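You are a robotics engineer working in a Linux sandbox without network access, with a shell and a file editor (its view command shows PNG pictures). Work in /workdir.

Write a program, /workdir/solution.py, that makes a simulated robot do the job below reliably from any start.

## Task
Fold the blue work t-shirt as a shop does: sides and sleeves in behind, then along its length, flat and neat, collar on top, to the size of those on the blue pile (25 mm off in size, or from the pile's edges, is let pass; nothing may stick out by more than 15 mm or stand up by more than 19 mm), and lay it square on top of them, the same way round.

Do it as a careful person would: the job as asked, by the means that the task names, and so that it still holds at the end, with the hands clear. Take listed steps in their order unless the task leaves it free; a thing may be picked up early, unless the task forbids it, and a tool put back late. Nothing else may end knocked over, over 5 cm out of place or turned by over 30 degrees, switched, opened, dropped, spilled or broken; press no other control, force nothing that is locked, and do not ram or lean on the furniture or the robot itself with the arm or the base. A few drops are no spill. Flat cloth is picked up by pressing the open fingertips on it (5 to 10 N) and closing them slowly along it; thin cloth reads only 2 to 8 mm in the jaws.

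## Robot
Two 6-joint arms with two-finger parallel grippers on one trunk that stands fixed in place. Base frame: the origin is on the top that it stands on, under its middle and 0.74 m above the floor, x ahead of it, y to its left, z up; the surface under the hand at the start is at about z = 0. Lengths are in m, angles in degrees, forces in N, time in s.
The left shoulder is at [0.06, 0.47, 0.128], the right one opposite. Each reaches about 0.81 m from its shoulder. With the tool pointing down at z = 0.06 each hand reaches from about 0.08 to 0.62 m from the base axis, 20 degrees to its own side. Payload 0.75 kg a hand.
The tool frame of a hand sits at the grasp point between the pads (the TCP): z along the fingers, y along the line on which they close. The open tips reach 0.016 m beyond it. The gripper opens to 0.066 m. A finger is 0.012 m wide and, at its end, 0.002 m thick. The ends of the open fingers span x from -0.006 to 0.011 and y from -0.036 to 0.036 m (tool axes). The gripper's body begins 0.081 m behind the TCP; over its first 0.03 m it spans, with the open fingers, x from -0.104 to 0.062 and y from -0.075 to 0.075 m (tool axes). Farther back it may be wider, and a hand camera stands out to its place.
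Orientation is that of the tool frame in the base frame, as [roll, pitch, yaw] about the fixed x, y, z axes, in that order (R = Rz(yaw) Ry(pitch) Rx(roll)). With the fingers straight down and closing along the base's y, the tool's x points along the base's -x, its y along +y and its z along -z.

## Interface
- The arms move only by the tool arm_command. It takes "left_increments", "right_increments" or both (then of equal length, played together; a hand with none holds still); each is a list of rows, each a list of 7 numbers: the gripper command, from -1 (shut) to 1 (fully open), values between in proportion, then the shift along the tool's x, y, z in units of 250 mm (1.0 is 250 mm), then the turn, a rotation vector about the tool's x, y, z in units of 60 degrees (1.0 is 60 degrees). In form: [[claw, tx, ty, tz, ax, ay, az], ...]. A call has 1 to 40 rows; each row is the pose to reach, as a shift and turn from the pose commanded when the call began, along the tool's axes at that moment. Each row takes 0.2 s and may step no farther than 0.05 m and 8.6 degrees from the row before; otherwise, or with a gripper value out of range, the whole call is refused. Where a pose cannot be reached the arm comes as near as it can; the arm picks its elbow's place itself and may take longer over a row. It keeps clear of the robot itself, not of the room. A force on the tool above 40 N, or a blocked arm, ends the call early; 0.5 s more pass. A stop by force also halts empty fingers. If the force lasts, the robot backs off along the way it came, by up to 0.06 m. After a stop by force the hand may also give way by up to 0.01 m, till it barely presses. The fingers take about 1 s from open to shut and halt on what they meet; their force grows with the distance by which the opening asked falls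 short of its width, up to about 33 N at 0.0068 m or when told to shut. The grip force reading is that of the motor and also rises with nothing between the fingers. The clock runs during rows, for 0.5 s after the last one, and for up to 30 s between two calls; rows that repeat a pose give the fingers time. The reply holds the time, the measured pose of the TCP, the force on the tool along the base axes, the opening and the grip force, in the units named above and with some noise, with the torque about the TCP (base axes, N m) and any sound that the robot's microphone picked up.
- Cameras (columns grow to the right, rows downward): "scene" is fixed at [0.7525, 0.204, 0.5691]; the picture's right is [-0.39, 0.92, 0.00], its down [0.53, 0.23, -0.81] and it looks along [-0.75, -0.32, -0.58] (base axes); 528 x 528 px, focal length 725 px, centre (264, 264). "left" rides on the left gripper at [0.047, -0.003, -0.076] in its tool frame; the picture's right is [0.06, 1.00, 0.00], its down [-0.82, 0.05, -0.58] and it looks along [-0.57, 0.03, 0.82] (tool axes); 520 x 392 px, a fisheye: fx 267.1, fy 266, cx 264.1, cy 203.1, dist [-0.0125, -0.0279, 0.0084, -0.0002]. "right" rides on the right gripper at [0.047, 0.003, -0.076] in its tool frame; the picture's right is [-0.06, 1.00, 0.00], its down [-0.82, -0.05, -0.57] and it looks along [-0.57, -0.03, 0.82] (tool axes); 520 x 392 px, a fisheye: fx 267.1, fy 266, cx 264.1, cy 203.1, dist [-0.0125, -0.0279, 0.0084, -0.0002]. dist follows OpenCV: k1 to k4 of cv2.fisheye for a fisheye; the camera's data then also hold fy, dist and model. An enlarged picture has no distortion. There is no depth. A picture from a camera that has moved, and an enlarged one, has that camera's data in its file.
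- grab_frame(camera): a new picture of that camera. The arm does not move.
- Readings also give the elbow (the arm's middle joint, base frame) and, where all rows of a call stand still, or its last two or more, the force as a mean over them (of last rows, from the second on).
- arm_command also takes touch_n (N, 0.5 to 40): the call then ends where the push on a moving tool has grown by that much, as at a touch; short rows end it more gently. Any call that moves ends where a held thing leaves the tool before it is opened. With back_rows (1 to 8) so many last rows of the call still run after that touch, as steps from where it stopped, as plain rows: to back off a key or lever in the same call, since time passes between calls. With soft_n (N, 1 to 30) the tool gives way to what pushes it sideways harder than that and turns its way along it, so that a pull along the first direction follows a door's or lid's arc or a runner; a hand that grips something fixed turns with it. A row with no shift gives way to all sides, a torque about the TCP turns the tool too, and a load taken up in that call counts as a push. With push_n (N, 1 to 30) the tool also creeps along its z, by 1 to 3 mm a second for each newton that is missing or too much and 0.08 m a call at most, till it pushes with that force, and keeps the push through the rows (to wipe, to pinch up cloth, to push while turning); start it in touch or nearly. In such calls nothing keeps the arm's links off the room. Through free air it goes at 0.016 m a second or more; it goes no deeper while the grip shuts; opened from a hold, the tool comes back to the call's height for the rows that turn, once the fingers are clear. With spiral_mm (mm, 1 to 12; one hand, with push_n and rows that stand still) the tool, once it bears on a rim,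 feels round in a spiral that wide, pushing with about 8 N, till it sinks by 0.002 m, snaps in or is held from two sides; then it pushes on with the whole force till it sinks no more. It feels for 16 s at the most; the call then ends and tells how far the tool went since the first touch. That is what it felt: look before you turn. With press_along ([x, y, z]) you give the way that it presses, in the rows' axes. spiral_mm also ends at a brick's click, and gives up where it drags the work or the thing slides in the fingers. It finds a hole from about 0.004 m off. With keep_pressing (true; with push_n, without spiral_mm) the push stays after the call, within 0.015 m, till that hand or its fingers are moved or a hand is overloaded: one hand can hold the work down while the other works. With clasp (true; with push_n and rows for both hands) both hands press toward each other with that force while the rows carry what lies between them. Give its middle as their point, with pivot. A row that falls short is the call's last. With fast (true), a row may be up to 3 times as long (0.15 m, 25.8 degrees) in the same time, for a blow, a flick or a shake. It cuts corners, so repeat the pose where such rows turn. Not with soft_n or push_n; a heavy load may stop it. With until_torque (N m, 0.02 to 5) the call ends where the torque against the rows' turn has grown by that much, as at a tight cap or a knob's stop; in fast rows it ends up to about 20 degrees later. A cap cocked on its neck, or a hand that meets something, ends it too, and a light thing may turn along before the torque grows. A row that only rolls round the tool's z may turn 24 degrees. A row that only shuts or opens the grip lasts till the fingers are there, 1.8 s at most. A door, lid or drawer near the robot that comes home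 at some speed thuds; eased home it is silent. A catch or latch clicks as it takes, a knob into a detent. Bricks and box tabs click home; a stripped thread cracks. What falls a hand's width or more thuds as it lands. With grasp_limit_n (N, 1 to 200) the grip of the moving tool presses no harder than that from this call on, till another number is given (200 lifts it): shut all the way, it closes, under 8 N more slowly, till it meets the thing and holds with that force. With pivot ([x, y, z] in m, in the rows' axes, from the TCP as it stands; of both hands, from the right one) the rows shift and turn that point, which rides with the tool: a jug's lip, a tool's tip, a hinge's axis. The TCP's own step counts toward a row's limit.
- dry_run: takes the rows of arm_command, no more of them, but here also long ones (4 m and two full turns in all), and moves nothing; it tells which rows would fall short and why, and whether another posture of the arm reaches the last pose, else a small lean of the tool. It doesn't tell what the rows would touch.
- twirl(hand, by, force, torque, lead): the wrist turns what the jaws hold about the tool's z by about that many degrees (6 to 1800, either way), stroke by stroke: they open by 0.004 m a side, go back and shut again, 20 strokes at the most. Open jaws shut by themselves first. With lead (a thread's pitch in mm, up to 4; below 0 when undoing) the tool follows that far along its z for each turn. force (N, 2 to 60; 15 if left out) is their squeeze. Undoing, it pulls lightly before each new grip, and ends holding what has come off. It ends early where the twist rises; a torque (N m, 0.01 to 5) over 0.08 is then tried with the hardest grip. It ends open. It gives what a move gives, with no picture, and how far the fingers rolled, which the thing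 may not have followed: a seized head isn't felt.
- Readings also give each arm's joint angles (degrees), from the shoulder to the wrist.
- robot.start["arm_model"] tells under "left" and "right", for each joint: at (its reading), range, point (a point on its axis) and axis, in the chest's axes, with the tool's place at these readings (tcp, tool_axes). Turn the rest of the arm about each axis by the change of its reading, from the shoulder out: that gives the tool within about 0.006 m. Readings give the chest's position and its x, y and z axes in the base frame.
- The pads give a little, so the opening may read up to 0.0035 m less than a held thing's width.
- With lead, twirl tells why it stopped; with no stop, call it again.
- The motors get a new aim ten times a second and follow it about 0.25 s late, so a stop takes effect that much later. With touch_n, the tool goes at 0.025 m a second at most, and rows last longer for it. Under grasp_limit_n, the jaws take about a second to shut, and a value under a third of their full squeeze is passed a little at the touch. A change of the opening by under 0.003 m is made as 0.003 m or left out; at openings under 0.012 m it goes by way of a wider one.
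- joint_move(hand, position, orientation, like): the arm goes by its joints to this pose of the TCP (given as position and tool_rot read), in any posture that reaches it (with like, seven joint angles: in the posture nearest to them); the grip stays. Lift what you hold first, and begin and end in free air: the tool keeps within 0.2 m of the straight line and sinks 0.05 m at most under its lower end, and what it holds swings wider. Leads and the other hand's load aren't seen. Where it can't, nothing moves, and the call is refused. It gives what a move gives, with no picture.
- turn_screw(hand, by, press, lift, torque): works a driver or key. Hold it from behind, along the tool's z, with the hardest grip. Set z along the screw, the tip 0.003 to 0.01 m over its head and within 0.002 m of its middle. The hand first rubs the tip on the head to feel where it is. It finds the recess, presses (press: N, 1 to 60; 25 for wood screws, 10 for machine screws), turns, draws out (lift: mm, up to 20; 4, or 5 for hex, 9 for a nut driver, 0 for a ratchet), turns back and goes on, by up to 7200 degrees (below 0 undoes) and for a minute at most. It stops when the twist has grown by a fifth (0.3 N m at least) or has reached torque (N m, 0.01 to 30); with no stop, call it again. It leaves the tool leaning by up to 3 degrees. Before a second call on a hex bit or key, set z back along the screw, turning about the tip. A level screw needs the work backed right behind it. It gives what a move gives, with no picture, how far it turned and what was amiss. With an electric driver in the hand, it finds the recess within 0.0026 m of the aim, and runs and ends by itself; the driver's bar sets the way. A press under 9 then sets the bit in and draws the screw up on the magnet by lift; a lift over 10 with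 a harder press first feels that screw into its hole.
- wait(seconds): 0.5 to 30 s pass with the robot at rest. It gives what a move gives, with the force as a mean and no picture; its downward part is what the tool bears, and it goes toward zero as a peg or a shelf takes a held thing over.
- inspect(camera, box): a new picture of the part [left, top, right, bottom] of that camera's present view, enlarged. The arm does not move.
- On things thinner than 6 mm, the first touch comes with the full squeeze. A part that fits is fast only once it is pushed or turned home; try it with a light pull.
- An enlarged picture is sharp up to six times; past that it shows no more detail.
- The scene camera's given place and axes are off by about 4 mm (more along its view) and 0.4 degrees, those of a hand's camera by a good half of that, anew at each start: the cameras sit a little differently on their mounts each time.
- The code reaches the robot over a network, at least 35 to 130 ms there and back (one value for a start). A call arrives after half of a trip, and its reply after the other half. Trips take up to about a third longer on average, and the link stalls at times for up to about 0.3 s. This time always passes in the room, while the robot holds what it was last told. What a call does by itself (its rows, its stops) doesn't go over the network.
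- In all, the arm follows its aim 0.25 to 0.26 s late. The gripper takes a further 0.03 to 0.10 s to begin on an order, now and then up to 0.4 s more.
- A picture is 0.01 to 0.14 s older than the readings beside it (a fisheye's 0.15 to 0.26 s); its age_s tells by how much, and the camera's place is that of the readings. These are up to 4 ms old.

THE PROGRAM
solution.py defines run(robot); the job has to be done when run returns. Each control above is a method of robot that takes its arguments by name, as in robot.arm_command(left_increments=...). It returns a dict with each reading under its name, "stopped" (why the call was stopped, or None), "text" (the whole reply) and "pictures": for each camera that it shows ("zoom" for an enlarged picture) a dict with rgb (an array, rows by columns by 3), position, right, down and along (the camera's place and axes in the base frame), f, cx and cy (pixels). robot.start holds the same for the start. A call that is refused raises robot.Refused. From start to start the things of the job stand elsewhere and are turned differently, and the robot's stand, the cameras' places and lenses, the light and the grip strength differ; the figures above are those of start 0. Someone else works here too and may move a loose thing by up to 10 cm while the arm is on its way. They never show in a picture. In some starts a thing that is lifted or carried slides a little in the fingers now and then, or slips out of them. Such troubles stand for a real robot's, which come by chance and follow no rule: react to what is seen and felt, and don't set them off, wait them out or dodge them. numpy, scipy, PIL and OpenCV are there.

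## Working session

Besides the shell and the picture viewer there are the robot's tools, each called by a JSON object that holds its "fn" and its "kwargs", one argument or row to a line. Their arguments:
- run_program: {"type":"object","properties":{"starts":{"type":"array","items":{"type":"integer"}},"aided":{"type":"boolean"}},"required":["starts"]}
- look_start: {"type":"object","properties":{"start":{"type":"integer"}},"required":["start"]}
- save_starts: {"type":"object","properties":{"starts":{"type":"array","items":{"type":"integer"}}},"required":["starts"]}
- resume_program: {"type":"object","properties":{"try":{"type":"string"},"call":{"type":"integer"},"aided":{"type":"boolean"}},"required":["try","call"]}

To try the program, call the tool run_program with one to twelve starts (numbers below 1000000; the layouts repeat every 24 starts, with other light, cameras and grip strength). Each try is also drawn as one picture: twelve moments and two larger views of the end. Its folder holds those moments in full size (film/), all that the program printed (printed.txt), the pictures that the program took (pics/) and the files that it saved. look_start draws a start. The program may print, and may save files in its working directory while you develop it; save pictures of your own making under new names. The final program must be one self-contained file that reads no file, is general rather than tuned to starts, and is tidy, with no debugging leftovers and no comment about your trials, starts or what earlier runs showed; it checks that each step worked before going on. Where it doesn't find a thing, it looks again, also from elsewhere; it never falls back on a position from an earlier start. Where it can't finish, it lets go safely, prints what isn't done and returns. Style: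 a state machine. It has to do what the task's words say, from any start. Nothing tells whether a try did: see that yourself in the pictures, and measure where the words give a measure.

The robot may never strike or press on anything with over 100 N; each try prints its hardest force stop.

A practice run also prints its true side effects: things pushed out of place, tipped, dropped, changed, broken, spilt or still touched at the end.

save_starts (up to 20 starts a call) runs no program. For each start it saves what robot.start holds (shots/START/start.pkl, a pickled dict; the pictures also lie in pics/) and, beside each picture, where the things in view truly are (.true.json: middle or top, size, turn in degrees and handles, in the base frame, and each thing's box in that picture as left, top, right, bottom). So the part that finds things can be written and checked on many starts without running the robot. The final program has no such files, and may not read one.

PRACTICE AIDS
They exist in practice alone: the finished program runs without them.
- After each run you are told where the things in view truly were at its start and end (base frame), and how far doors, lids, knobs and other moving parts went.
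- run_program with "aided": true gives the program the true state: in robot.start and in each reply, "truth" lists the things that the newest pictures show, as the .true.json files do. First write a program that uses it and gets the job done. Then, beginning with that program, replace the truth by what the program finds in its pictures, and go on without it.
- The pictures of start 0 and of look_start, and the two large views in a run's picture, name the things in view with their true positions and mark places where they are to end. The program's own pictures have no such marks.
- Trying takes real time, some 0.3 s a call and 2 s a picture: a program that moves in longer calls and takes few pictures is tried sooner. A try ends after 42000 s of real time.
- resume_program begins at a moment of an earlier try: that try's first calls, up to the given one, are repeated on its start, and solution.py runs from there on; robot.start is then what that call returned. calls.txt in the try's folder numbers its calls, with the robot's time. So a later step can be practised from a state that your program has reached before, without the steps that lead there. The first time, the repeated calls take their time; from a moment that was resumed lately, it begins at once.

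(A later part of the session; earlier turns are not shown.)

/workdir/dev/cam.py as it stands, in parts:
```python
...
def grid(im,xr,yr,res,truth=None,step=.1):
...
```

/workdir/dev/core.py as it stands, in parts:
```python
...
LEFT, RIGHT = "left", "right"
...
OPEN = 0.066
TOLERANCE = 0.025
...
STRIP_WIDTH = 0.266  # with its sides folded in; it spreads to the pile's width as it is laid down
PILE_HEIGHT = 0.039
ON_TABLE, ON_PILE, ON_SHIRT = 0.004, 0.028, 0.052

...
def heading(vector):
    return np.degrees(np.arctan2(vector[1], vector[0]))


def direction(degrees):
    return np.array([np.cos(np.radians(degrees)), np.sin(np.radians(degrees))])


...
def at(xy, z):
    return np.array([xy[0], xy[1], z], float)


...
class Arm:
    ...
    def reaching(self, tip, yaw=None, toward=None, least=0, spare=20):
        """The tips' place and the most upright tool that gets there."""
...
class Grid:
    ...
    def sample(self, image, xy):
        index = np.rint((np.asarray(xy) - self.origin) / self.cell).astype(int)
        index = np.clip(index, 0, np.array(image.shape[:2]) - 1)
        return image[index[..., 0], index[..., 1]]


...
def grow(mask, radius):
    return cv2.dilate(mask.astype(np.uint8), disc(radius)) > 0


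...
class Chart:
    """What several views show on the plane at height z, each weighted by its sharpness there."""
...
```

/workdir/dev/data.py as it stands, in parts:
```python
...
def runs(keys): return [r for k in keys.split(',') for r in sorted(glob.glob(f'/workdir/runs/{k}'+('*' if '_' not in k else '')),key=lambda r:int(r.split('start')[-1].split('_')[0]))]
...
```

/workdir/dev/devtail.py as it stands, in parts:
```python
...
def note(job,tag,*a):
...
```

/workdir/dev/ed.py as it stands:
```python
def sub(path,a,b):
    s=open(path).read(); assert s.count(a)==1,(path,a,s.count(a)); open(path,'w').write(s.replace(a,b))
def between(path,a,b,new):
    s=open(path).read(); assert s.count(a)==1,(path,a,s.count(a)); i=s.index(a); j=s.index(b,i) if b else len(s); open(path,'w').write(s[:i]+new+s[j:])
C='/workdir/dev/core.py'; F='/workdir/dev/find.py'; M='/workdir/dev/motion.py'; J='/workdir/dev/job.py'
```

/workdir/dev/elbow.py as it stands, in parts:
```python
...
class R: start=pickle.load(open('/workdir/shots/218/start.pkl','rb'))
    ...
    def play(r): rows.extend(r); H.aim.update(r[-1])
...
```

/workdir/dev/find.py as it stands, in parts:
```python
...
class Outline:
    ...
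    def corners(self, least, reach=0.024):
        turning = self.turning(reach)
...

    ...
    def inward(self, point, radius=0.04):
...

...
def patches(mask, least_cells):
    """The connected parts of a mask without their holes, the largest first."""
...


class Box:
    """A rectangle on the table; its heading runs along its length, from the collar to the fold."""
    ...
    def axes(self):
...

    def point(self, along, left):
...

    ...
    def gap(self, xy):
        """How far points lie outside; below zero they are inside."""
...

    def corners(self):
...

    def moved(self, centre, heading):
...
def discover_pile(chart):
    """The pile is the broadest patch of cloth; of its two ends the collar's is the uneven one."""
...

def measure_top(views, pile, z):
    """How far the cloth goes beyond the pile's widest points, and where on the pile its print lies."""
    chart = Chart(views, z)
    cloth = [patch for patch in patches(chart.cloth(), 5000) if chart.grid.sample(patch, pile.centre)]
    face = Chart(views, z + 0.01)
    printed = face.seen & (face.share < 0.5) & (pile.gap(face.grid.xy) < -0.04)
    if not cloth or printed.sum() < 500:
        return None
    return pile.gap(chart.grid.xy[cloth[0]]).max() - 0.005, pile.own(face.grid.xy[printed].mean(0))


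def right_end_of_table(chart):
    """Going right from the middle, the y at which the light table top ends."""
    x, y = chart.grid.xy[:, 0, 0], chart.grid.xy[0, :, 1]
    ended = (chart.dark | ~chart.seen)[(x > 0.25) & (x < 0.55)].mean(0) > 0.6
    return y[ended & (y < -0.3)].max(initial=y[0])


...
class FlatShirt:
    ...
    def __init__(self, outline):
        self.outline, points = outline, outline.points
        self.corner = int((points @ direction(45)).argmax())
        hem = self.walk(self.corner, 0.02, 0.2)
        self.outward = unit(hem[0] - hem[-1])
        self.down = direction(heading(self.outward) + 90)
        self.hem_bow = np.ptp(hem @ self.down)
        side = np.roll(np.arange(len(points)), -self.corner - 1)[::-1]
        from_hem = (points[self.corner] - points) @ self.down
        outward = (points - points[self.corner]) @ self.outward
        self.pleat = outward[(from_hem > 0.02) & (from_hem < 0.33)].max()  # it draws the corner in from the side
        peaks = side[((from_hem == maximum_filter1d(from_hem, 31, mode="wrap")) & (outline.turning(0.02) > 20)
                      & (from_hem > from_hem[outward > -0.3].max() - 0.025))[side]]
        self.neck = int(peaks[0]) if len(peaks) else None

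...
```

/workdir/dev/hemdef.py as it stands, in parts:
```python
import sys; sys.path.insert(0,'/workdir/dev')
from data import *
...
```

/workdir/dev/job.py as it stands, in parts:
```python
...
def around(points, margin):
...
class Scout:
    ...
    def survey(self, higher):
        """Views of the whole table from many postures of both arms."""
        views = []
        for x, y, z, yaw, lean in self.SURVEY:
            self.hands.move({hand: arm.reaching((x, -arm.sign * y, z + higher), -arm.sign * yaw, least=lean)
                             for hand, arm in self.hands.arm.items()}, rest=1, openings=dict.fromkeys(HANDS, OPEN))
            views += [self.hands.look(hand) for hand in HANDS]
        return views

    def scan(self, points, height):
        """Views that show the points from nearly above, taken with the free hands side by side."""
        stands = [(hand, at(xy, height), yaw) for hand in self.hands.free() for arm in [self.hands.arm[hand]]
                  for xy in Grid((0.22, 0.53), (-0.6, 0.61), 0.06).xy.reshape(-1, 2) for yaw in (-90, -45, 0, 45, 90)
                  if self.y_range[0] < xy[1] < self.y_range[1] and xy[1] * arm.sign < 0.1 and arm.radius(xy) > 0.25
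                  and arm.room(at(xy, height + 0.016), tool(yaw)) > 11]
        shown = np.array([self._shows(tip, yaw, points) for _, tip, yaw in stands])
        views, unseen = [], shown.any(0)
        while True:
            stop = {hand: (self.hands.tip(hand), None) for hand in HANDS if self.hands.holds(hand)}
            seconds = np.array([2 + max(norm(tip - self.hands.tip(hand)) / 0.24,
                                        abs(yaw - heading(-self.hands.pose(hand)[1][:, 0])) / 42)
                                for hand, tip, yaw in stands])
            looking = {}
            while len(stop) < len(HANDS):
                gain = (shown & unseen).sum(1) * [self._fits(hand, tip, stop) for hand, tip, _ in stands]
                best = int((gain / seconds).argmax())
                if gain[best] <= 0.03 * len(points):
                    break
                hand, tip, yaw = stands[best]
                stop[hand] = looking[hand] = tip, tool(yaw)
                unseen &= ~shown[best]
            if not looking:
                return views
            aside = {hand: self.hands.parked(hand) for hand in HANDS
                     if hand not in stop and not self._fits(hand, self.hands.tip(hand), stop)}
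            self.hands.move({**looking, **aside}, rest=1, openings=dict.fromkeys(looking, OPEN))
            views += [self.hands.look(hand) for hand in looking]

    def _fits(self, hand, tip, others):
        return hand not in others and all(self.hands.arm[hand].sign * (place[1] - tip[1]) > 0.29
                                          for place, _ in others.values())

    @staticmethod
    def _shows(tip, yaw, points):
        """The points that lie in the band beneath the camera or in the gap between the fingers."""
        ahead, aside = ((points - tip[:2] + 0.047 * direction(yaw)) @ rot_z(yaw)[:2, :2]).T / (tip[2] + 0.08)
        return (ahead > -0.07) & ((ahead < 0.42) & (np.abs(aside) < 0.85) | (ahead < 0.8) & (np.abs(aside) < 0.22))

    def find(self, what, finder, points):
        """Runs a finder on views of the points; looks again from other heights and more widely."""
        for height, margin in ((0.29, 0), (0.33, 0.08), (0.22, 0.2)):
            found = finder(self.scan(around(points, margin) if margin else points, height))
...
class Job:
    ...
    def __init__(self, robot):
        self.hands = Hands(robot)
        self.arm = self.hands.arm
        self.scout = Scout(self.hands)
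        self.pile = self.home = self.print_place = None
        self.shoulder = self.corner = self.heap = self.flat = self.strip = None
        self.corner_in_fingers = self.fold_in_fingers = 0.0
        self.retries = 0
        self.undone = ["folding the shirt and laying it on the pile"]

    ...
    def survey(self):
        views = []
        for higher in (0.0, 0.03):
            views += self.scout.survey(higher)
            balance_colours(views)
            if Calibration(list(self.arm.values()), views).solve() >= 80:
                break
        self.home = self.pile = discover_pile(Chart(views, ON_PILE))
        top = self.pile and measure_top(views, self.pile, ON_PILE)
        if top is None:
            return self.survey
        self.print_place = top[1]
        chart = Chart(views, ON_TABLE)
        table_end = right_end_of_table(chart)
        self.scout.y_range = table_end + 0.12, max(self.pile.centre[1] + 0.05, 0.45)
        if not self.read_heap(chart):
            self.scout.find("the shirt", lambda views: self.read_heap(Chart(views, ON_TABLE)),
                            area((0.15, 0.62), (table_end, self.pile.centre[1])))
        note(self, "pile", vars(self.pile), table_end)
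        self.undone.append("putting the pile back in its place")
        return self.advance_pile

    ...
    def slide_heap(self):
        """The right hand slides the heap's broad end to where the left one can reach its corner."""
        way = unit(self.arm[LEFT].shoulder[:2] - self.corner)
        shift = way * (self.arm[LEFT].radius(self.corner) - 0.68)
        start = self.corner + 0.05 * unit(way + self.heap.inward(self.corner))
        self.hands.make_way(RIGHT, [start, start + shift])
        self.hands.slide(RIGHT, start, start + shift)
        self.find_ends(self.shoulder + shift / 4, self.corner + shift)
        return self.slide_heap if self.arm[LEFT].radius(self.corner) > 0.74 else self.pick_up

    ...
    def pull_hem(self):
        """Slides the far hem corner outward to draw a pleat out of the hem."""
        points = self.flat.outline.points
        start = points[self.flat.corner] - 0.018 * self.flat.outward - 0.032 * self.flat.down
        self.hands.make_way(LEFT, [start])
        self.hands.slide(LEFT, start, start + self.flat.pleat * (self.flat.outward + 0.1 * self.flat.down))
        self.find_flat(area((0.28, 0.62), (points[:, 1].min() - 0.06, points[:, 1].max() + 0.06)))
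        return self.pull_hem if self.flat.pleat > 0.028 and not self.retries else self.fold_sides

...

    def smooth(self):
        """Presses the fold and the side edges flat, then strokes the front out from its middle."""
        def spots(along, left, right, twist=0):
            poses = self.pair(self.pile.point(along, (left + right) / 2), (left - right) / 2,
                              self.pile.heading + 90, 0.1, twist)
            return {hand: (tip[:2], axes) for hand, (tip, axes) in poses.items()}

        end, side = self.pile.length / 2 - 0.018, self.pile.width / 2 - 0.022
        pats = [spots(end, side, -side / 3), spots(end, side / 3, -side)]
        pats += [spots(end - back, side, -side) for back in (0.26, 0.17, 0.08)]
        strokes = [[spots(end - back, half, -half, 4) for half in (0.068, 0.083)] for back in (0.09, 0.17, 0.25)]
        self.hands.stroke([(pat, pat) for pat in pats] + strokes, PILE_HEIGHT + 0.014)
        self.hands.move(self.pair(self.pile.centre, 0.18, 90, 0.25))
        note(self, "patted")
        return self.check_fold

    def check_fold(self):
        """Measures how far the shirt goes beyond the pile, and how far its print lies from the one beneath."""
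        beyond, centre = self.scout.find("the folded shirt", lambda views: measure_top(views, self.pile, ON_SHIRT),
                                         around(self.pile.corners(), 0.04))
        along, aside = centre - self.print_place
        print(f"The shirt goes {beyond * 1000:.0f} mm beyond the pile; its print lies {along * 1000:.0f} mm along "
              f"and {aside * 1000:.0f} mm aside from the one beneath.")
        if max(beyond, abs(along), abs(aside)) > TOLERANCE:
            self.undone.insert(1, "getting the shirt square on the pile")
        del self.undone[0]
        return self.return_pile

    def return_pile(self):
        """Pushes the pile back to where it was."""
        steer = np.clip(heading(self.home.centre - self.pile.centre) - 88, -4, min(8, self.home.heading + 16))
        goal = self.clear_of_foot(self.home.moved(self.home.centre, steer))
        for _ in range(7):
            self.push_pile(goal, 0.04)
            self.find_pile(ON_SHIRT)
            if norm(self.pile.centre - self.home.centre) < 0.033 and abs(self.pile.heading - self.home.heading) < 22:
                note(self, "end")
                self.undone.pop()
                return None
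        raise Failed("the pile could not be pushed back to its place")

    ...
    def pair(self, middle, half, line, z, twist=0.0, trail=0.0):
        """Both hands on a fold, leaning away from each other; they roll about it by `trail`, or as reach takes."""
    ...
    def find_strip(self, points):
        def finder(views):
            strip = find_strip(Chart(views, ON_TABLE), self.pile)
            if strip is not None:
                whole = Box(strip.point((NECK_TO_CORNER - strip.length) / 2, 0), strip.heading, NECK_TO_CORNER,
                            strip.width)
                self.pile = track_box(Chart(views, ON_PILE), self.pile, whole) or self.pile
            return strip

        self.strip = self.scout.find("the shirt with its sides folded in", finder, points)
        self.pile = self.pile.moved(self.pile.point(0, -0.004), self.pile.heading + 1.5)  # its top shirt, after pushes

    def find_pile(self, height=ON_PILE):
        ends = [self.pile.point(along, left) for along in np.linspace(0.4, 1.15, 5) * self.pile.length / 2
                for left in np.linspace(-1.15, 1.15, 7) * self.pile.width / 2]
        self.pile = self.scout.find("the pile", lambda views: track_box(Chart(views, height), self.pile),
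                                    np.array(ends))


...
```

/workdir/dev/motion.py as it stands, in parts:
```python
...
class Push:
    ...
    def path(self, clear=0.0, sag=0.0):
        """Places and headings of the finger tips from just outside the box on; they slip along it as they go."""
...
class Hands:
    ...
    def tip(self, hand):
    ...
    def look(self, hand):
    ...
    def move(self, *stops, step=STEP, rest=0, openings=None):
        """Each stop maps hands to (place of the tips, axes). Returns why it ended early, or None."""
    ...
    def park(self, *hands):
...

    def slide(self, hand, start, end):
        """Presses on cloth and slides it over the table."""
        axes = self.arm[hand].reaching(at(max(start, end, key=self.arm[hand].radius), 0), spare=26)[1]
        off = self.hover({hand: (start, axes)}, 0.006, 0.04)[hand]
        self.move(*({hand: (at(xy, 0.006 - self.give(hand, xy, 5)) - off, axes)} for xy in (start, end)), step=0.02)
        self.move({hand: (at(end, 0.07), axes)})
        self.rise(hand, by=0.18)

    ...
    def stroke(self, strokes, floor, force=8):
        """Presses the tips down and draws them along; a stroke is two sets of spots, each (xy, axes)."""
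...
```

View /workdir/viz/s.png

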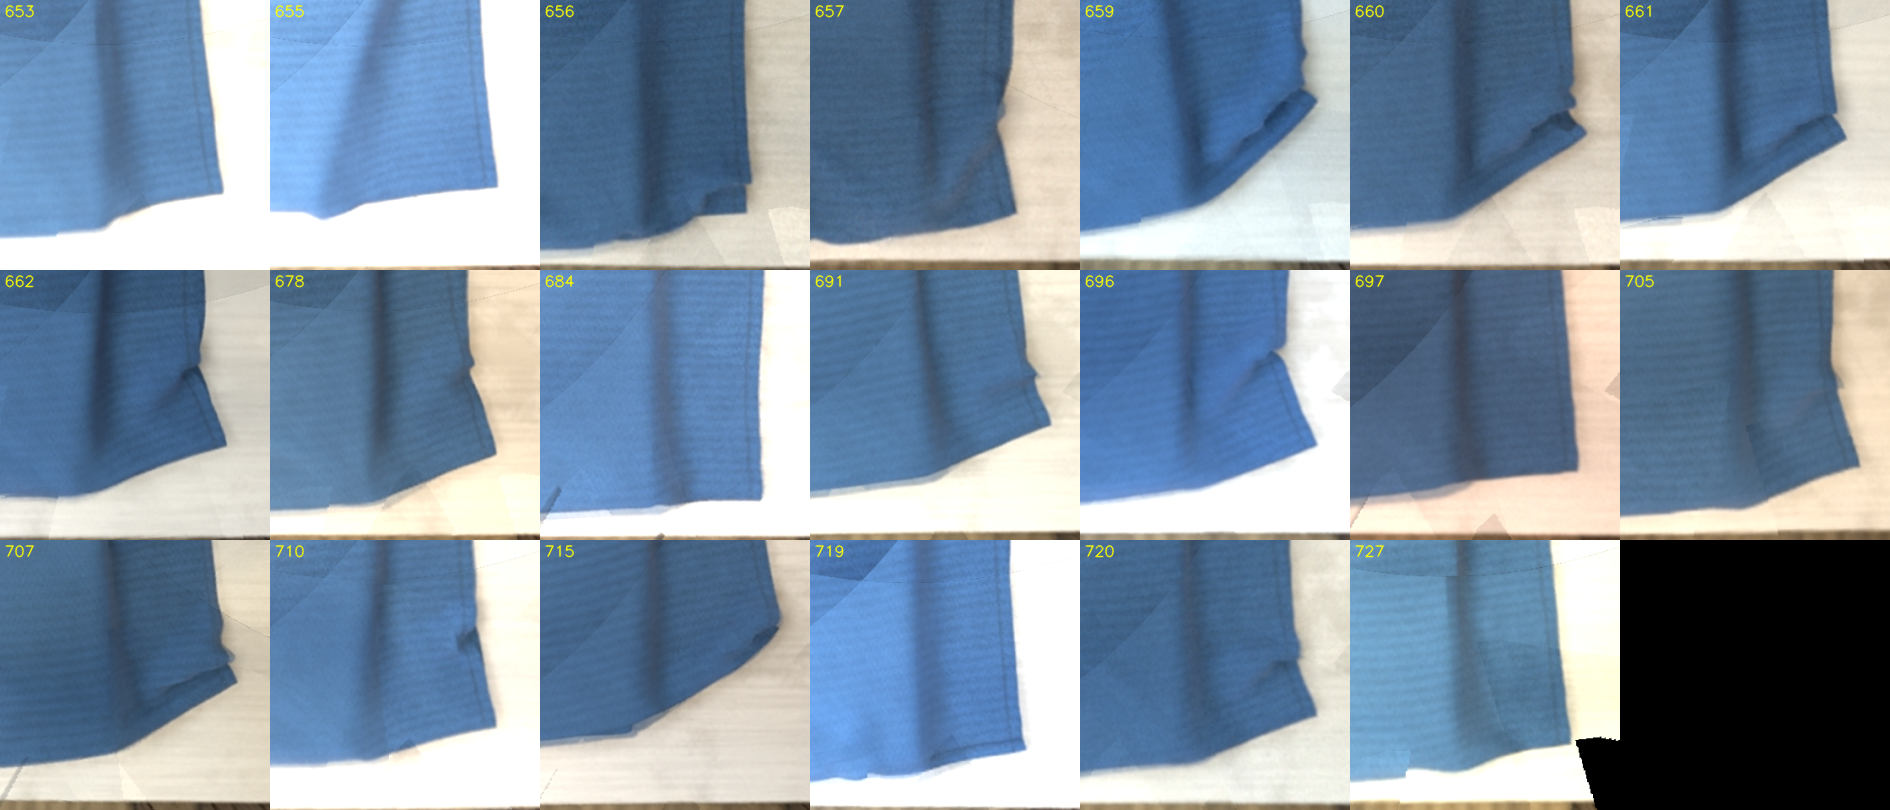

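```bash
cd /workdir && ls -d dev/old*; for r in 034_start64 035_start659 036_start664 037_start676 038_start688; do f=$(ls runs/$r*/solution.py | head -1); echo "== $f"; awk '/def spread/,/find_flat/' $f | grep -E "both|hem_y =|top_y =" | cut -c9-; done; for r in runs/03[5678]_*; do echo -n "${r##*start} "; grep -h "truth up" $r/log.txt | sed -E 's/.*own \[(\[[^]]*\]), (\[[^]]*\]).*/\1 \2/' | tr '\n' ' '; grep -A3 "## spread" $r/log.txt | grep slabs | cut -c10-40; done
```

```text
dev/old024
dev/old025
dev/old026
dev/old027
dev/old031
dev/old033
dev/old034
dev/old035
dev/old036
dev/old037
dev/old038
dev/old039
dev/old040
== runs/034_start640/solution.py
hem_y = self.pile.centre[1] + 0.28
top_y = hem_y - SHOULDER_TO_CORNER + inside - 0.012
self.hands.carry(self.both((0.36, corner[1] + 0.05, 0.25), (0.4, top_y - 0.03, 0.45)),
                 self.both((0.45, hem_y, 0.57), (0.47, top_y, 0.55)),
                 self.both((0.55, hem_y, 0.56), (0.56, top_y, 0.52)), rest=2)
self.hands.carry(self.both((0.55, hem_y - 0.005, 0.52), (0.55, top_y, 0.44)),
                 self.both((0.21, hem_y - 0.007, 0.21), (0.25, top_y, 0.13)),
                 self.both((0.19, hem_y - 0.007, 0.1), (0.23, top_y, 0.07)), step=0.04)
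self.hands.move(self.both((0.21, hem_y + 0.02, 0.19), (0.25, top_y - 0.02, 0.18)))
== runs/035_start659/solution.py
hem_y = max(self.pile.centre[1] + 0.275, 0.4)
top_y = hem_y - SHOULDER_TO_CORNER + inside - 0.012
self.hands.carry(self.both((0.36, corner[1] + 0.05, 0.25), (0.4, top_y - 0.03, 0.45)),
                 self.both((0.45, hem_y, 0.57), (0.47, top_y, 0.55)),
                 self.both((0.55, hem_y, 0.56), (0.56, top_y, 0.52)), rest=2)
self.hands.carry(self.both((0.55, hem_y - 0.005, 0.52), (0.55, top_y, 0.44)),
                 self.both((0.225, hem_y - 0.007, 0.215), (0.26, top_y, 0.135)),
                 self.both((0.208, hem_y - 0.007, 0.1), (0.243, top_y, 0.07)), step=0.04)
self.hands.move(self.both((0.24, hem_y + 0.02, 0.19), (0.26, top_y - 0.02, 0.18)))
== runs/036_start664/solution.py
hem_y = max(self.pile.centre[1] + 0.275, 0.4)
top_y = hem_y - SHOULDER_TO_CORNER + inside - 0.014
self.hands.carry(self.both((0.36, corner[1] + 0.05, 0.25), (0.4, top_y - 0.03, 0.45)),
                 self.both((0.45, hem_y, 0.57), (0.47, top_y, 0.55)),
                 self.both((0.55, hem_y, 0.56), (0.56, top_y, 0.52)), rest=2)
self.hands.carry(self.both((0.55, hem_y - 0.007, 0.487), (0.55, top_y, 0.435)),
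                 self.both((0.225, hem_y - 0.01, 0.18), (0.26, top_y, 0.135)),
                 self.both((0.208, hem_y - 0.007, 0.1), (0.243, top_y, 0.07)), step=0.04)
self.hands.move(self.both((0.24, hem_y + 0.02, 0.19), (0.26, top_y - 0.02, 0.18)))
== runs/037_start676/solution.py
hem_y = max(self.pile.centre[1] + 0.275, 0.4)
top_y = hem_y - SHOULDER_TO_CORNER + self.in_fingers - 0.014
self.hands.carry(self.both((0.36, self.corner[1] + 0.03, 0.25), (0.4, top_y - 0.03, 0.45)),
                 self.both((0.45, hem_y, 0.57), (0.47, top_y, 0.55)),
                 self.both((0.55, hem_y, 0.56), (0.56, top_y, 0.52)), rest=2)
self.hands.carry(self.both((0.55, hem_y - 0.007, 0.487), (0.55, top_y, 0.435)),
                 self.both((0.225, hem_y - 0.01, 0.18), (0.26, top_y, 0.135)),
                 self.both((0.208, hem_y - 0.007, 0.1), (0.243, top_y, 0.07)), step=0.04)
self.hands.move(self.both((0.24, hem_y + 0.02, 0.19), (0.26, top_y - 0.02, 0.18)))
== runs/038_start688/solution.py
hem_y = max(self.pile.centre[1] + 0.275, 0.4)
top_y = hem_y - SHOULDER_TO_CORNER + self.in_fingers - 0.014
self.hands.carry(self.both((0.36, self.corner[1] + 0.03, 0.25), (0.4, top_y - 0.03, 0.45)),
                 self.both((0.45, hem_y, 0.57), (0.47, top_y, 0.55)),
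                 self.both((0.55, hem_y, 0.56), (0.56, top_y, 0.52)), rest=2)
self.hands.carry(self.both((0.55, hem_y - 0.007, 0.487), (0.55, top_y, 0.435)),
                 self.both((0.225, hem_y - 0.01, 0.18), (0.26, top_y, 0.135)),
                 self.both((0.208, hem_y - 0.007, 0.1), (0.243, top_y, 0.07)), step=0.04)
self.hands.move(self.both((0.24, hem_y + 0.02, 0.19), (0.26, top_y - 0.02, 0.18)))
652 [0.612, 0.389, 0.1] [0.552, 0.391, 0.547] [0.578, 0.387, 0.003] [0.225, 0.381, 0.015] ([0.373, 0.117, 0.029], 93.0) (
653 [0.6, 0.412, 0.137] [0.54, 0.392, 0.574] [0.525, 0.402, 0.003] [0.268, 0.319, 0.022] ([0.378, 0.115, 0.029], 92.0) (
654 [0.613, 0.389, 0.126] [0.554, 0.385, 0.574] [0.55, 0.392, 0.002] [0.229, 0.359, 0.02] ([0.37, 0.102, 0.029], 92.0) ([
655 [0.592, 0.394, 0.112] [0.549, 0.378, 0.549] [0.523, 0.403, 0.006] [0.214, 0.397, 0.007] ([0.329, 0.108, 0.029], 75.0) (
656 [0.57, 0.394, 0.147] [0.533, 0.403, 0.528] [0.511, 0.386, 0.005] [0.164, 0.379, 0.011] ([0.383, 0.117, 0.029], 92.0) (
657 [0.615, 0.386, 0.128] [0.564, 0.399, 0.557] [0.525, 0.378, 0.002] [0.26, 0.32, 0.007] ([0.384, 0.121, 0.029], 94.0) (
658 ([0.357, 0.111, 0.029], 92.0) (
659 [0.573, 0.457, 0.173] [0.579, 0.413, 0.566] [0.425, 0.428, 0.002] [0.231, 0.383, 0.008] ([0.386, 0.106, 0.029], 101.0) 
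660 [0.613, 0.431, 0.149] [0.573, 0.408, 0.564] [0.46, 0.419, 0.002] [0.252, 0.391, 0.007] ([0.375, 0.118, 0.029], 92.0) (
661 [0.62, 0.415, 0.162] [0.571, 0.392, 0.588] [0.468, 0.408, 0.003] [0.273, 0.312, 0.007] ([0.368, 0.112, 0.029], 93.0) (
662 [0.608, 0.413, 0.141] [0.56, 0.395, 0.58] [0.507, 0.41, 0.003] [0.28, 0.341, 0.012] ([0.353, 0.11, 0.029], 86.0) ([
663 [0.608, 0.389, 0.105] [0.555, 0.391, 0.561] [0.56, 0.401, 0.004] [0.224, 0.37, 0.011] ([0.362, 0.114, 0.029], 92.0) (
664 [0.567, 0.396, 0.105] [0.547, 0.403, 0.54] [0.568, 0.388, 0.002] [0.246, 0.327, 0.009] ([0.369, 0.106, 0.029], 94.0) (
665 [0.617, 0.405, 0.119] [0.543, 0.393, 0.562] [0.564, 0.396, 0.015] [0.242, 0.368, 0.013] ([0.366, 0.114, 0.029], 93.0) (
666 [0.629, 0.403, 0.132] [0.544, 0.396, 0.558] [0.563, 0.403, 0.01] [0.256, 0.369, 0.024] ([0.368, 0.116, 0.029], 89.0) (
667 [0.629, 0.415, 0.17] [0.53, 0.39, 0.571] [0.54, 0.399, 0.015] [0.275, 0.326, 0.012] ([0.363, 0.113, 0.029], 92.0) (
668 [0.598, 0.411, 0.131] [0.531, 0.393, 0.569] [0.565, 0.397, 0.005] [0.234, 0.358, 0.017] ([0.369, 0.11, 0.029], 91.0) ([
669 [0.598, 0.393, 0.093] [0.557, 0.406, 0.544] [0.564, 0.389, 0.002] [0.228, 0.335, 0.015] ([0.354, 0.118, 0.029], 93.0) (
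670 [0.611, 0.384, 0.093] [0.546, 0.407, 0.534] [0.587, 0.382, 0.002] [0.209, 0.355, 0.017] ([0.364, 0.112, 0.029], 91.0) (
671 [0.598, 0.383, 0.086] [0.55, 0.396, 0.548] [0.572, 0.376, 0.002] [0.194, 0.366, 0.008] ([0.33, 0.119, 0.029], 96.0) ([
672 ([0.377, 0.117, 0.029], 91.0) (
673 [0.612, 0.405, 0.117] [0.529, 0.394, 0.56] [0.57, 0.387, 0.011] [0.193, 0.392, 0.01] ([0.374, 0.115, 0.029], 90.0) (
674 [0.6, 0.396, 0.121] [0.546, 0.389, 0.565] [0.566, 0.387, 0.002] [0.234, 0.369, 0.009] ([0.355, 0.108, 0.029], 88.0) (
675 [0.603, 0.405, 0.108] [0.537, 0.401, 0.544] [0.559, 0.412, 0.002] [0.193, 0.39, 0.015] ([0.357, 0.115, 0.029], 89.0) (
676 [0.615, 0.4, 0.113] [0.542, 0.4, 0.532] [0.576, 0.394, 0.003] [0.214, 0.369, 0.016] ([0.36, 0.114, 0.029], 92.0) ([
677 [0.593, 0.41, 0.126] [0.534, 0.396, 0.539] [0.555, 0.401, 0.004] [0.209, 0.405, 0.015] ([0.356, 0.114, 0.029], 94.0) (
678 [0.576, 0.427, 0.165] [0.54, 0.388, 0.551] [0.519, 0.407, 0.002] [0.263, 0.286, 0.016] ([0.376, 0.112, 0.029], 92.0) (
679 [0.6, 0.4, 0.117] [0.537, 0.385, 0.552] [0.55, 0.395, 0.005] [0.243, 0.36, 0.019] ([0.332, 0.107, 0.029], 75.0) (
680 [0.607, 0.398, 0.109] [0.532, 0.409, 0.541] [0.577, 0.383, 0.014] [0.22, 0.364, 0.016] ([0.388, 0.119, 0.029], 94.0) (
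681 [0.61, 0.416, 0.133] [0.556, 0.389, 0.57] [0.559, 0.404, 0.002] [0.269, 0.37, 0.009] ([0.383, 0.12, 0.029], 93.0) ([
682 [0.598, 0.399, 0.109] [0.549, 0.392, 0.562] [0.564, 0.392, 0.002] [0.239, 0.367, 0.019] ([0.365, 0.113, 0.029], 91.0) (
683 [0.601, 0.438, 0.158] [0.55, 0.397, 0.548] [0.529, 0.423, 0.012] [0.253, 0.356, 0.006] ([0.369, 0.119, 0.029], 98.0) (
684 [0.612, 0.403, 0.127] [0.537, 0.41, 0.543] [0.575, 0.403, 0.004] [0.22, 0.392, 0.012] ([0.379, 0.127, 0.029], 93.0) (
685 [0.619, 0.404, 0.125] [0.533, 0.386, 0.576] [0.559, 0.395, 0.002] [0.244, 0.374, 0.011] ([0.367, 0.11, 0.029], 93.0) ([
686 [0.62, 0.44, 0.167] [0.546, 0.395, 0.548] [0.51, 0.431, 0.015] [0.25, 0.379, 0.007] ([0.322, 0.115, 0.029], 91.0) (
687 [0.614, 0.4, 0.118] [0.522, 0.409, 0.548] [0.566, 0.401, 0.002] [0.214, 0.379, 0.019] ([0.367, 0.118, 0.029], 91.0) (
688 [0.576, 0.41, 0.116] [0.555, 0.389, 0.557] [0.537, 0.401, 0.006] [0.231, 0.34, 0.023] ([0.377, 0.107, 0.029], 95.0) (
689 [0.663, 0.41, 0.205] [0.556, 0.389, 0.553] [0.517, 0.416, 0.012] [0.277, 0.337, 0.006] ([0.366, 0.117, 0.029], 93.0) (
690 [0.621, 0.403, 0.121] [0.532, 0.405, 0.55] [0.565, 0.397, 0.015] [0.219, 0.366, 0.011] ([0.372, 0.115, 0.029], 91.0) (
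691 [0.624, 0.439, 0.198] [0.571, 0.392, 0.559] [0.489, 0.423, 0.004] [0.258, 0.331, 0.005] ([0.373, 0.114, 0.029], 97.0) (
692 [0.603, 0.386, 0.111] [0.533, 0.392, 0.545] [0.555, 0.38, 0.013] [0.228, 0.375, 0.018] ([0.365, 0.105, 0.029], 91.0) (
693 [0.613, 0.435, 0.153] [0.552, 0.403, 0.543] [0.543, 0.418, 0.015] [0.249, 0.353, 0.006] ([0.377, 0.13, 0.029], 95.0) ([
694 [0.589, 0.408, 0.112] [0.543, 0.407, 0.534] [0.574, 0.401, 0.002] [0.242, 0.369, 0.018] ([0.369, 0.112, 0.029], 92.0) (
695 [0.559, 0.421, 0.199] [0.54, 0.396, 0.572] [0.503, 0.407, 0.015] [0.232, 0.384, 0.008] ([0.323, 0.121, 0.029], 96.0) (
696 [0.6, 0.438, 0.174] [0.534, 0.396, 0.564] [0.512, 0.421, 0.009] [0.225, 0.398, 0.023] ([0.372, 0.112, 0.029], 92.0) (
697 [0.624, 0.412, 0.142] [0.535, 0.39, 0.553] [0.541, 0.414, 0.002] [0.249, 0.354, 0.018] ([0.379, 0.113, 0.029], 91.0) (
698 [0.591, 0.395, 0.106] [0.549, 0.387, 0.552] [0.566, 0.389, 0.003] [0.251, 0.347, 0.013] ([0.351, 0.111, 0.029], 90.0) (
699 [0.613, 0.399, 0.118] [0.523, 0.399, 0.557] [0.577, 0.39, 0.008] [0.186, 0.39, 0.013] ([0.369, 0.12, 0.029], 91.0) ([
```

```bash
cd /workdir && python - <<'E'
import sys; sys.path.insert(0,'dev')
from ed import *
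between(F,"def measure_top(views, pile, z):","def right_end_of_table",'''def place_of_print(views, pile, z):
    """Where the print of the uppermost shirt lies, in the pile's axes."""
    face = Chart(views, z)
    printed = face.seen & (face.share < 0.5) & (pile.gap(face.grid.xy) < -0.04)
    return pile.own(face.grid.xy[printed].mean(0)) if printed.sum() > 500 else None


class Packet:
    """The measures of the folded shirt against the pile, along it and across it."""

    def __init__(self, cells, pile, print_place):
        own, half = pile.own(cells), np.array([pile.length, pile.width]) / 2
        low, high = own.min(0), own.max(0)
        shoulders = own[own[:, 0] < low[0] + 0.11, 1]
        self.size = np.sort(cv2.minAreaRect(1000 * own.astype(np.float32))[1])[::-1] / 1000
        self.off_size = np.abs(self.size - 2 * half).max()
        self.off_edges = np.abs([low + half, high - half]).max()
        self.shift = np.array([low[0] + high[0], shoulders.min() + shoulders.max()]) / 2
        self.print_place = print_place


def find_packet(views, pile):
    chart, place = Chart(views, ON_SHIRT), place_of_print(views, pile, ON_SHIRT + 0.014)
    cloth = [patch for patch in patches(chart.cloth(), 5000) if chart.grid.sample(patch, pile.centre)]
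    if not cloth or place is None or chart.seen[grow(cloth[0], 4) & ~cloth[0]].mean() < 0.6:
        return None
    return Packet(chart.grid.xy[cloth[0]], pile, place)


''')
sub(C,"ON_TABLE, ON_PILE, ON_SHIRT = 0.004, 0.028, 0.052","ON_TABLE, ON_PILE, ON_SHIRT = 0.004, 0.028, 0.047")
sub(F,"(points @ direction(45)).argmax()","(points @ direction(58)).argmax()")
sub(J,"""        top = self.pile and measure_top(views, self.pile, ON_PILE)
        if top is None:
            return self.survey
        self.print_place = top[1]
""","""        self.print_place = self.pile and place_of_print(views, self.pile, PILE_HEIGHT)
        if self.print_place is None:
            return self.survey
""")
sub(J,"self.shoulder = self.corner = self.heap = self.flat = self.strip = None","self.shoulder = self.corner = self.heap = self.flat = self.strip = self.packet = None")
sub(J,"""        start = points[self.flat.corner] - 0.018 * self.flat.outward - 0.032 * self.flat.down
""","""        start = points[self.flat.corner] + 0.014 * self.flat.outline.inward(points[self.flat.corner], 0.025)
""")
sub(J,"start + self.flat.pleat * (self.flat.outward + 0.1 * self.flat.down))","start + self.flat.pleat * (self.flat.outward + 0.1 * self.flat.down), 0.013)")
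sub(J,"self.hands.slide(RIGHT, start, start + shift)","self.hands.slide(RIGHT, start, start + shift, 0.04)")
sub(M,"def slide(self, hand, start, end):","def slide(self, hand, start, end, opening):")
sub(M,"{hand: (start, axes)}, 0.006, 0.04)[hand]","{hand: (start, axes)}, 0.006, opening)[hand]")
sub(J,"(0.55, hem_y - 0.007, 0.487)","(0.55, hem_y - 0.007, 0.472)")
sub(J,"self.pile.heading + 1.5)","self.pile.heading + 1.9)")
between(J,"    def smooth(self):","    def return_pile(self):",'''    def smooth(self):
        """Presses the fold and the side edges flat, then strokes the front out from its middle."""
        end, side = self.pile.length / 2 - 0.018, self.pile.width / 2 - 0.022
        pats = [self.on_shirt(end, left, 2 * side / 3) for left in (side / 3, -side / 3)]
        pats += [self.on_shirt(end - back, 0, side) for back in (0.26, 0.17, 0.08)]
        strokes = [[self.on_shirt(end - back, 0, half, 4) for half in (0.068, 0.083)] for back in (0.09, 0.17, 0.25)]
        self.hands.stroke([(pat, pat) for pat in pats] + strokes, SHIRT_TOP)
        note(self, "patted")
        return self.square_up

    def square_up(self):
        """Slides the shirt under pressed finger tips where it lies off the pile; it follows them with some play."""
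        self.find_packet()
        along, aside = -self.packet.shift
        note(self, "packet", vars(self.packet))
        strokes = []
        if abs(along) > 0.009:
            half = np.sign(along) * min(0.85 * abs(along) + 0.008, 0.03)
            strokes.append([self.on_shirt(0.02 + 0.09 * np.sign(along) + end, 0, 0.085) for end in (-half, half)])
        if abs(aside) > 0.005:
            half = np.sign(aside) * min(0.65 * abs(aside) + 0.0045, 0.025)
            strokes.append([self.on_shirt(-0.1, end, 0.085) for end in (-half, half)])
        if not strokes or self.retries == 2:
            return self.check_fold
        self.hands.move(self.pair(self.pile.centre, 0.15, 90, 0.2))
        self.hands.stroke(strokes, SHIRT_TOP, force=5)
        return self.square_up

    def check_fold(self):
        """Compares the shirt's size, its edges and the place of its print with those of the pile."""
        packet = self.packet
        off_print = np.abs(packet.print_place - self.print_place).max()
        print(f"The shirt measures {packet.size[0] * 1000:.0f} x {packet.size[1] * 1000:.0f} mm; its edges lie up to "
              f"{packet.off_edges * 1000:.0f} mm and its print {off_print * 1000:.0f} mm from those of the pile.")
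        if max(packet.off_edges, off_print) > TOLERANCE:
            self.undone.insert(1, "getting the shirt square on the pile")
        if packet.off_size > TOLERANCE:
            self.undone.insert(1, "folding the shirt to the pile's size")
        del self.undone[0]
        return self.return_pile

''')
sub(C,"PILE_HEIGHT = 0.039\n","PILE_HEIGHT, SHIRT_TOP = 0.039, 0.053\n")
sub(J,"""    @staticmethod
    def resting_place(pile):""",'''    def on_shirt(self, along, left, half, twist=0.0):
        """Spots for both hands side by side on the pile."""
        poses = self.pair(self.pile.point(along, left), half, self.pile.heading + 90, 0.1, twist)
        return {hand: (tip[:2], axes) for hand, (tip, axes) in poses.items()}

    @staticmethod
    def resting_place(pile):''')
sub(J,"""    def find_pile(self, height=ON_PILE):""",'''    def find_packet(self):
        """Seen from over the pile's middle, the shirt hides the edges of those beneath it."""
        self.hands.move(self.pair(self.pile.point(-0.08, 0), 0.12, 90, 0.2))
        self.hands.park(RIGHT)
        views = self.scout.pass_over(LEFT, [self.pile.point(along, 0) for along in (-0.13, -0.01, 0.11)])
        self.packet = find_packet(views, self.pile) or self.scout.find(
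            "the folded shirt", lambda more: find_packet(views + more, self.pile), around(self.pile.corners(), 0.04))

    def find_pile(self, height=ON_PILE):''')
sub(J,"""    def scan(self, points, height):""",'''    def pass_over(self, hand, places):
        """Views from straight above each of the places."""
        views = []
        for xy in places:
            self.hands.move({hand: self.hands.arm[hand].reaching(at(xy, 0.23), heading(places[-1] - places[0]), spare=8)},
                            rest=1, openings={hand: OPEN})
            views.append(self.hands.look(hand))
        return views

    def scan(self, points, height):''')
sub(J,"""        views = []
        for xy in places:
            self.hands.move({hand: self.hands.arm[hand].reaching(at(xy, 0.23), heading(places[-1] - places[0]), spare=8)},
                            rest=1, openings={hand: OPEN})
""","""        views, yaw = [], heading(places[-1] - places[0])
        for xy in places:
            self.hands.move({hand: self.hands.arm[hand].reaching(at(xy, 0.23), yaw, spare=8)},
                            rest=1, openings={hand: OPEN})
""")
E
cat > /tmp/t.py <<'E'
import sys; sys.path.insert(0,'/workdir/dev')
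from data import *
for run in runs('042,043'):
    V,T=views(run,'over'); t=T['top']; P=Box(t['centre'][:2],t['yaw']-90,.35,.278); P=P.moved(P.point(.003,0),P.heading); p=find_packet(V,P); print(vars(p))
    ch=Chart(V,ON_SHIRT); c=patches(ch.cloth(),5000)[0]; print(ch.seen[grow(c,4)&~c].mean())
    V0=views(runs('040_start712')[0],'survey')[0]; B=discover_pile(Chart(V0,ON_PILE)); print(place_of_print(V0,B,PILE_HEIGHT),vars(B))
E
python /tmp/t.py; python dev/hemdef.py 035,036,037,038,039,040 | tail -22
```

```text
{'size': array([0.372, 0.292]), 'off_size': np.float64(0.022043731689453172), 'off_edges': np.float64(0.018918626583813075), 'shift': array([-0.007,  0.002]), 'print_place': array([0.019, 0.006])}
0.9996069182389937
[ 0.038 -0.001] {'centre': array([0.365, 0.503]), 'heading': np.float64(9.039837210675453), 'length': np.float64(0.3527675943444034), 'width': np.float64(0.280741698004227)}
{'size': array([0.367, 0.292]), 'off_size': np.float64(0.016592468261718785), 'off_edges': np.float64(0.020778035384307725), 'shift': array([-0.005, -0.014]), 'print_place': array([ 0.024, -0.006])}
0.9976350019708317
[ 0.038 -0.001] {'centre': array([0.365, 0.503]), 'heading': np.float64(9.039837210675453), 'length': np.float64(0.3527675943444034), 'width': np.float64(0.280741698004227)}
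653 corner [0.523 0.401] down 97 pleat 30 turning 80 bow 2 [0.525, 0.402, 0.003]
655 corner [0.516 0.407] down 96 pleat 21 turning 78 bow 3 [0.523, 0.403, 0.006]
656 corner [0.546 0.381] down 91 pleat 46 turning 72 bow 6 [0.511, 0.386, 0.005]
657 corner [0.55  0.379] down 90 pleat 37 turning 71 bow 18 [0.525, 0.378, 0.002]
659 corner [0.423 0.416] down 94 pleat 130 turning 78 bow 6 [0.425, 0.428, 0.002]
660 corner [0.46  0.415] down 92 pleat 100 turning 87 bow 6 [0.46, 0.419, 0.002]
661 corner [0.463 0.402] down 95 pleat 76 turning 80 bow 3 [0.468, 0.408, 0.003]
662 corner [0.503 0.405] down 97 pleat 42 turning 81 bow 18 [0.507, 0.41, 0.003]
678 corner [0.516 0.403] down 100 pleat 31 turning 70 bow 13 [0.519, 0.407, 0.002]
684 corner [0.565 0.401] down 90 pleat 29 turning 81 bow 5 [0.575, 0.403, 0.004]
691 corner [0.481 0.42 ] down 101 pleat 32 turning 80 bow 10 [0.489, 0.423, 0.004]
696 corner [0.505 0.415] down 99 pleat 30 turning 77 bow 24 [0.512, 0.421, 0.009]
697 corner [0.529 0.406] down 95 pleat 26 turning 67 bow 2 [0.541, 0.414, 0.002]
705 corner [0.527 0.419] down 98 pleat 32 turning 77 bow 14 0
707 corner [0.466 0.415] down 98 pleat 65 turning 65 bow 8 0
709 corner [0.518 0.405] down 98 pleat 19 turning 73 bow 4 0
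710 corner [0.516 0.405] down 98 pleat 22 turning 81 bow 7 0
715 corner [0.408 0.418] down 103 pleat 78 turning 35 bow 8 0
719 corner [0.545 0.39 ] down 95 pleat 21 turning 73 bow 3 0
720 corner [0.505 0.416] down 98 pleat 36 turning 84 bow 9 0
727 corner [0.536 0.399] down 96 pleat 23 turning 75 bow 4 0
[35, 65, 67, 68, 70, 71, 72, 72, 72, 72, 72, 73, 73, 73, 73, 73, 74, 74, 75, 76, 76, 76, 76, 77, 77, 77, 77, 77, 78, 78, 78, 78, 78, 78, 78, 78, 79, 79, 79, 79, 80, 80, 80, 80, 80, 81, 81, 81, 81, 81, 81, 82, 83, 83, 83, 83, 84, 84, 84, 84, 85, 86, 86, 86, 87, 87]
```

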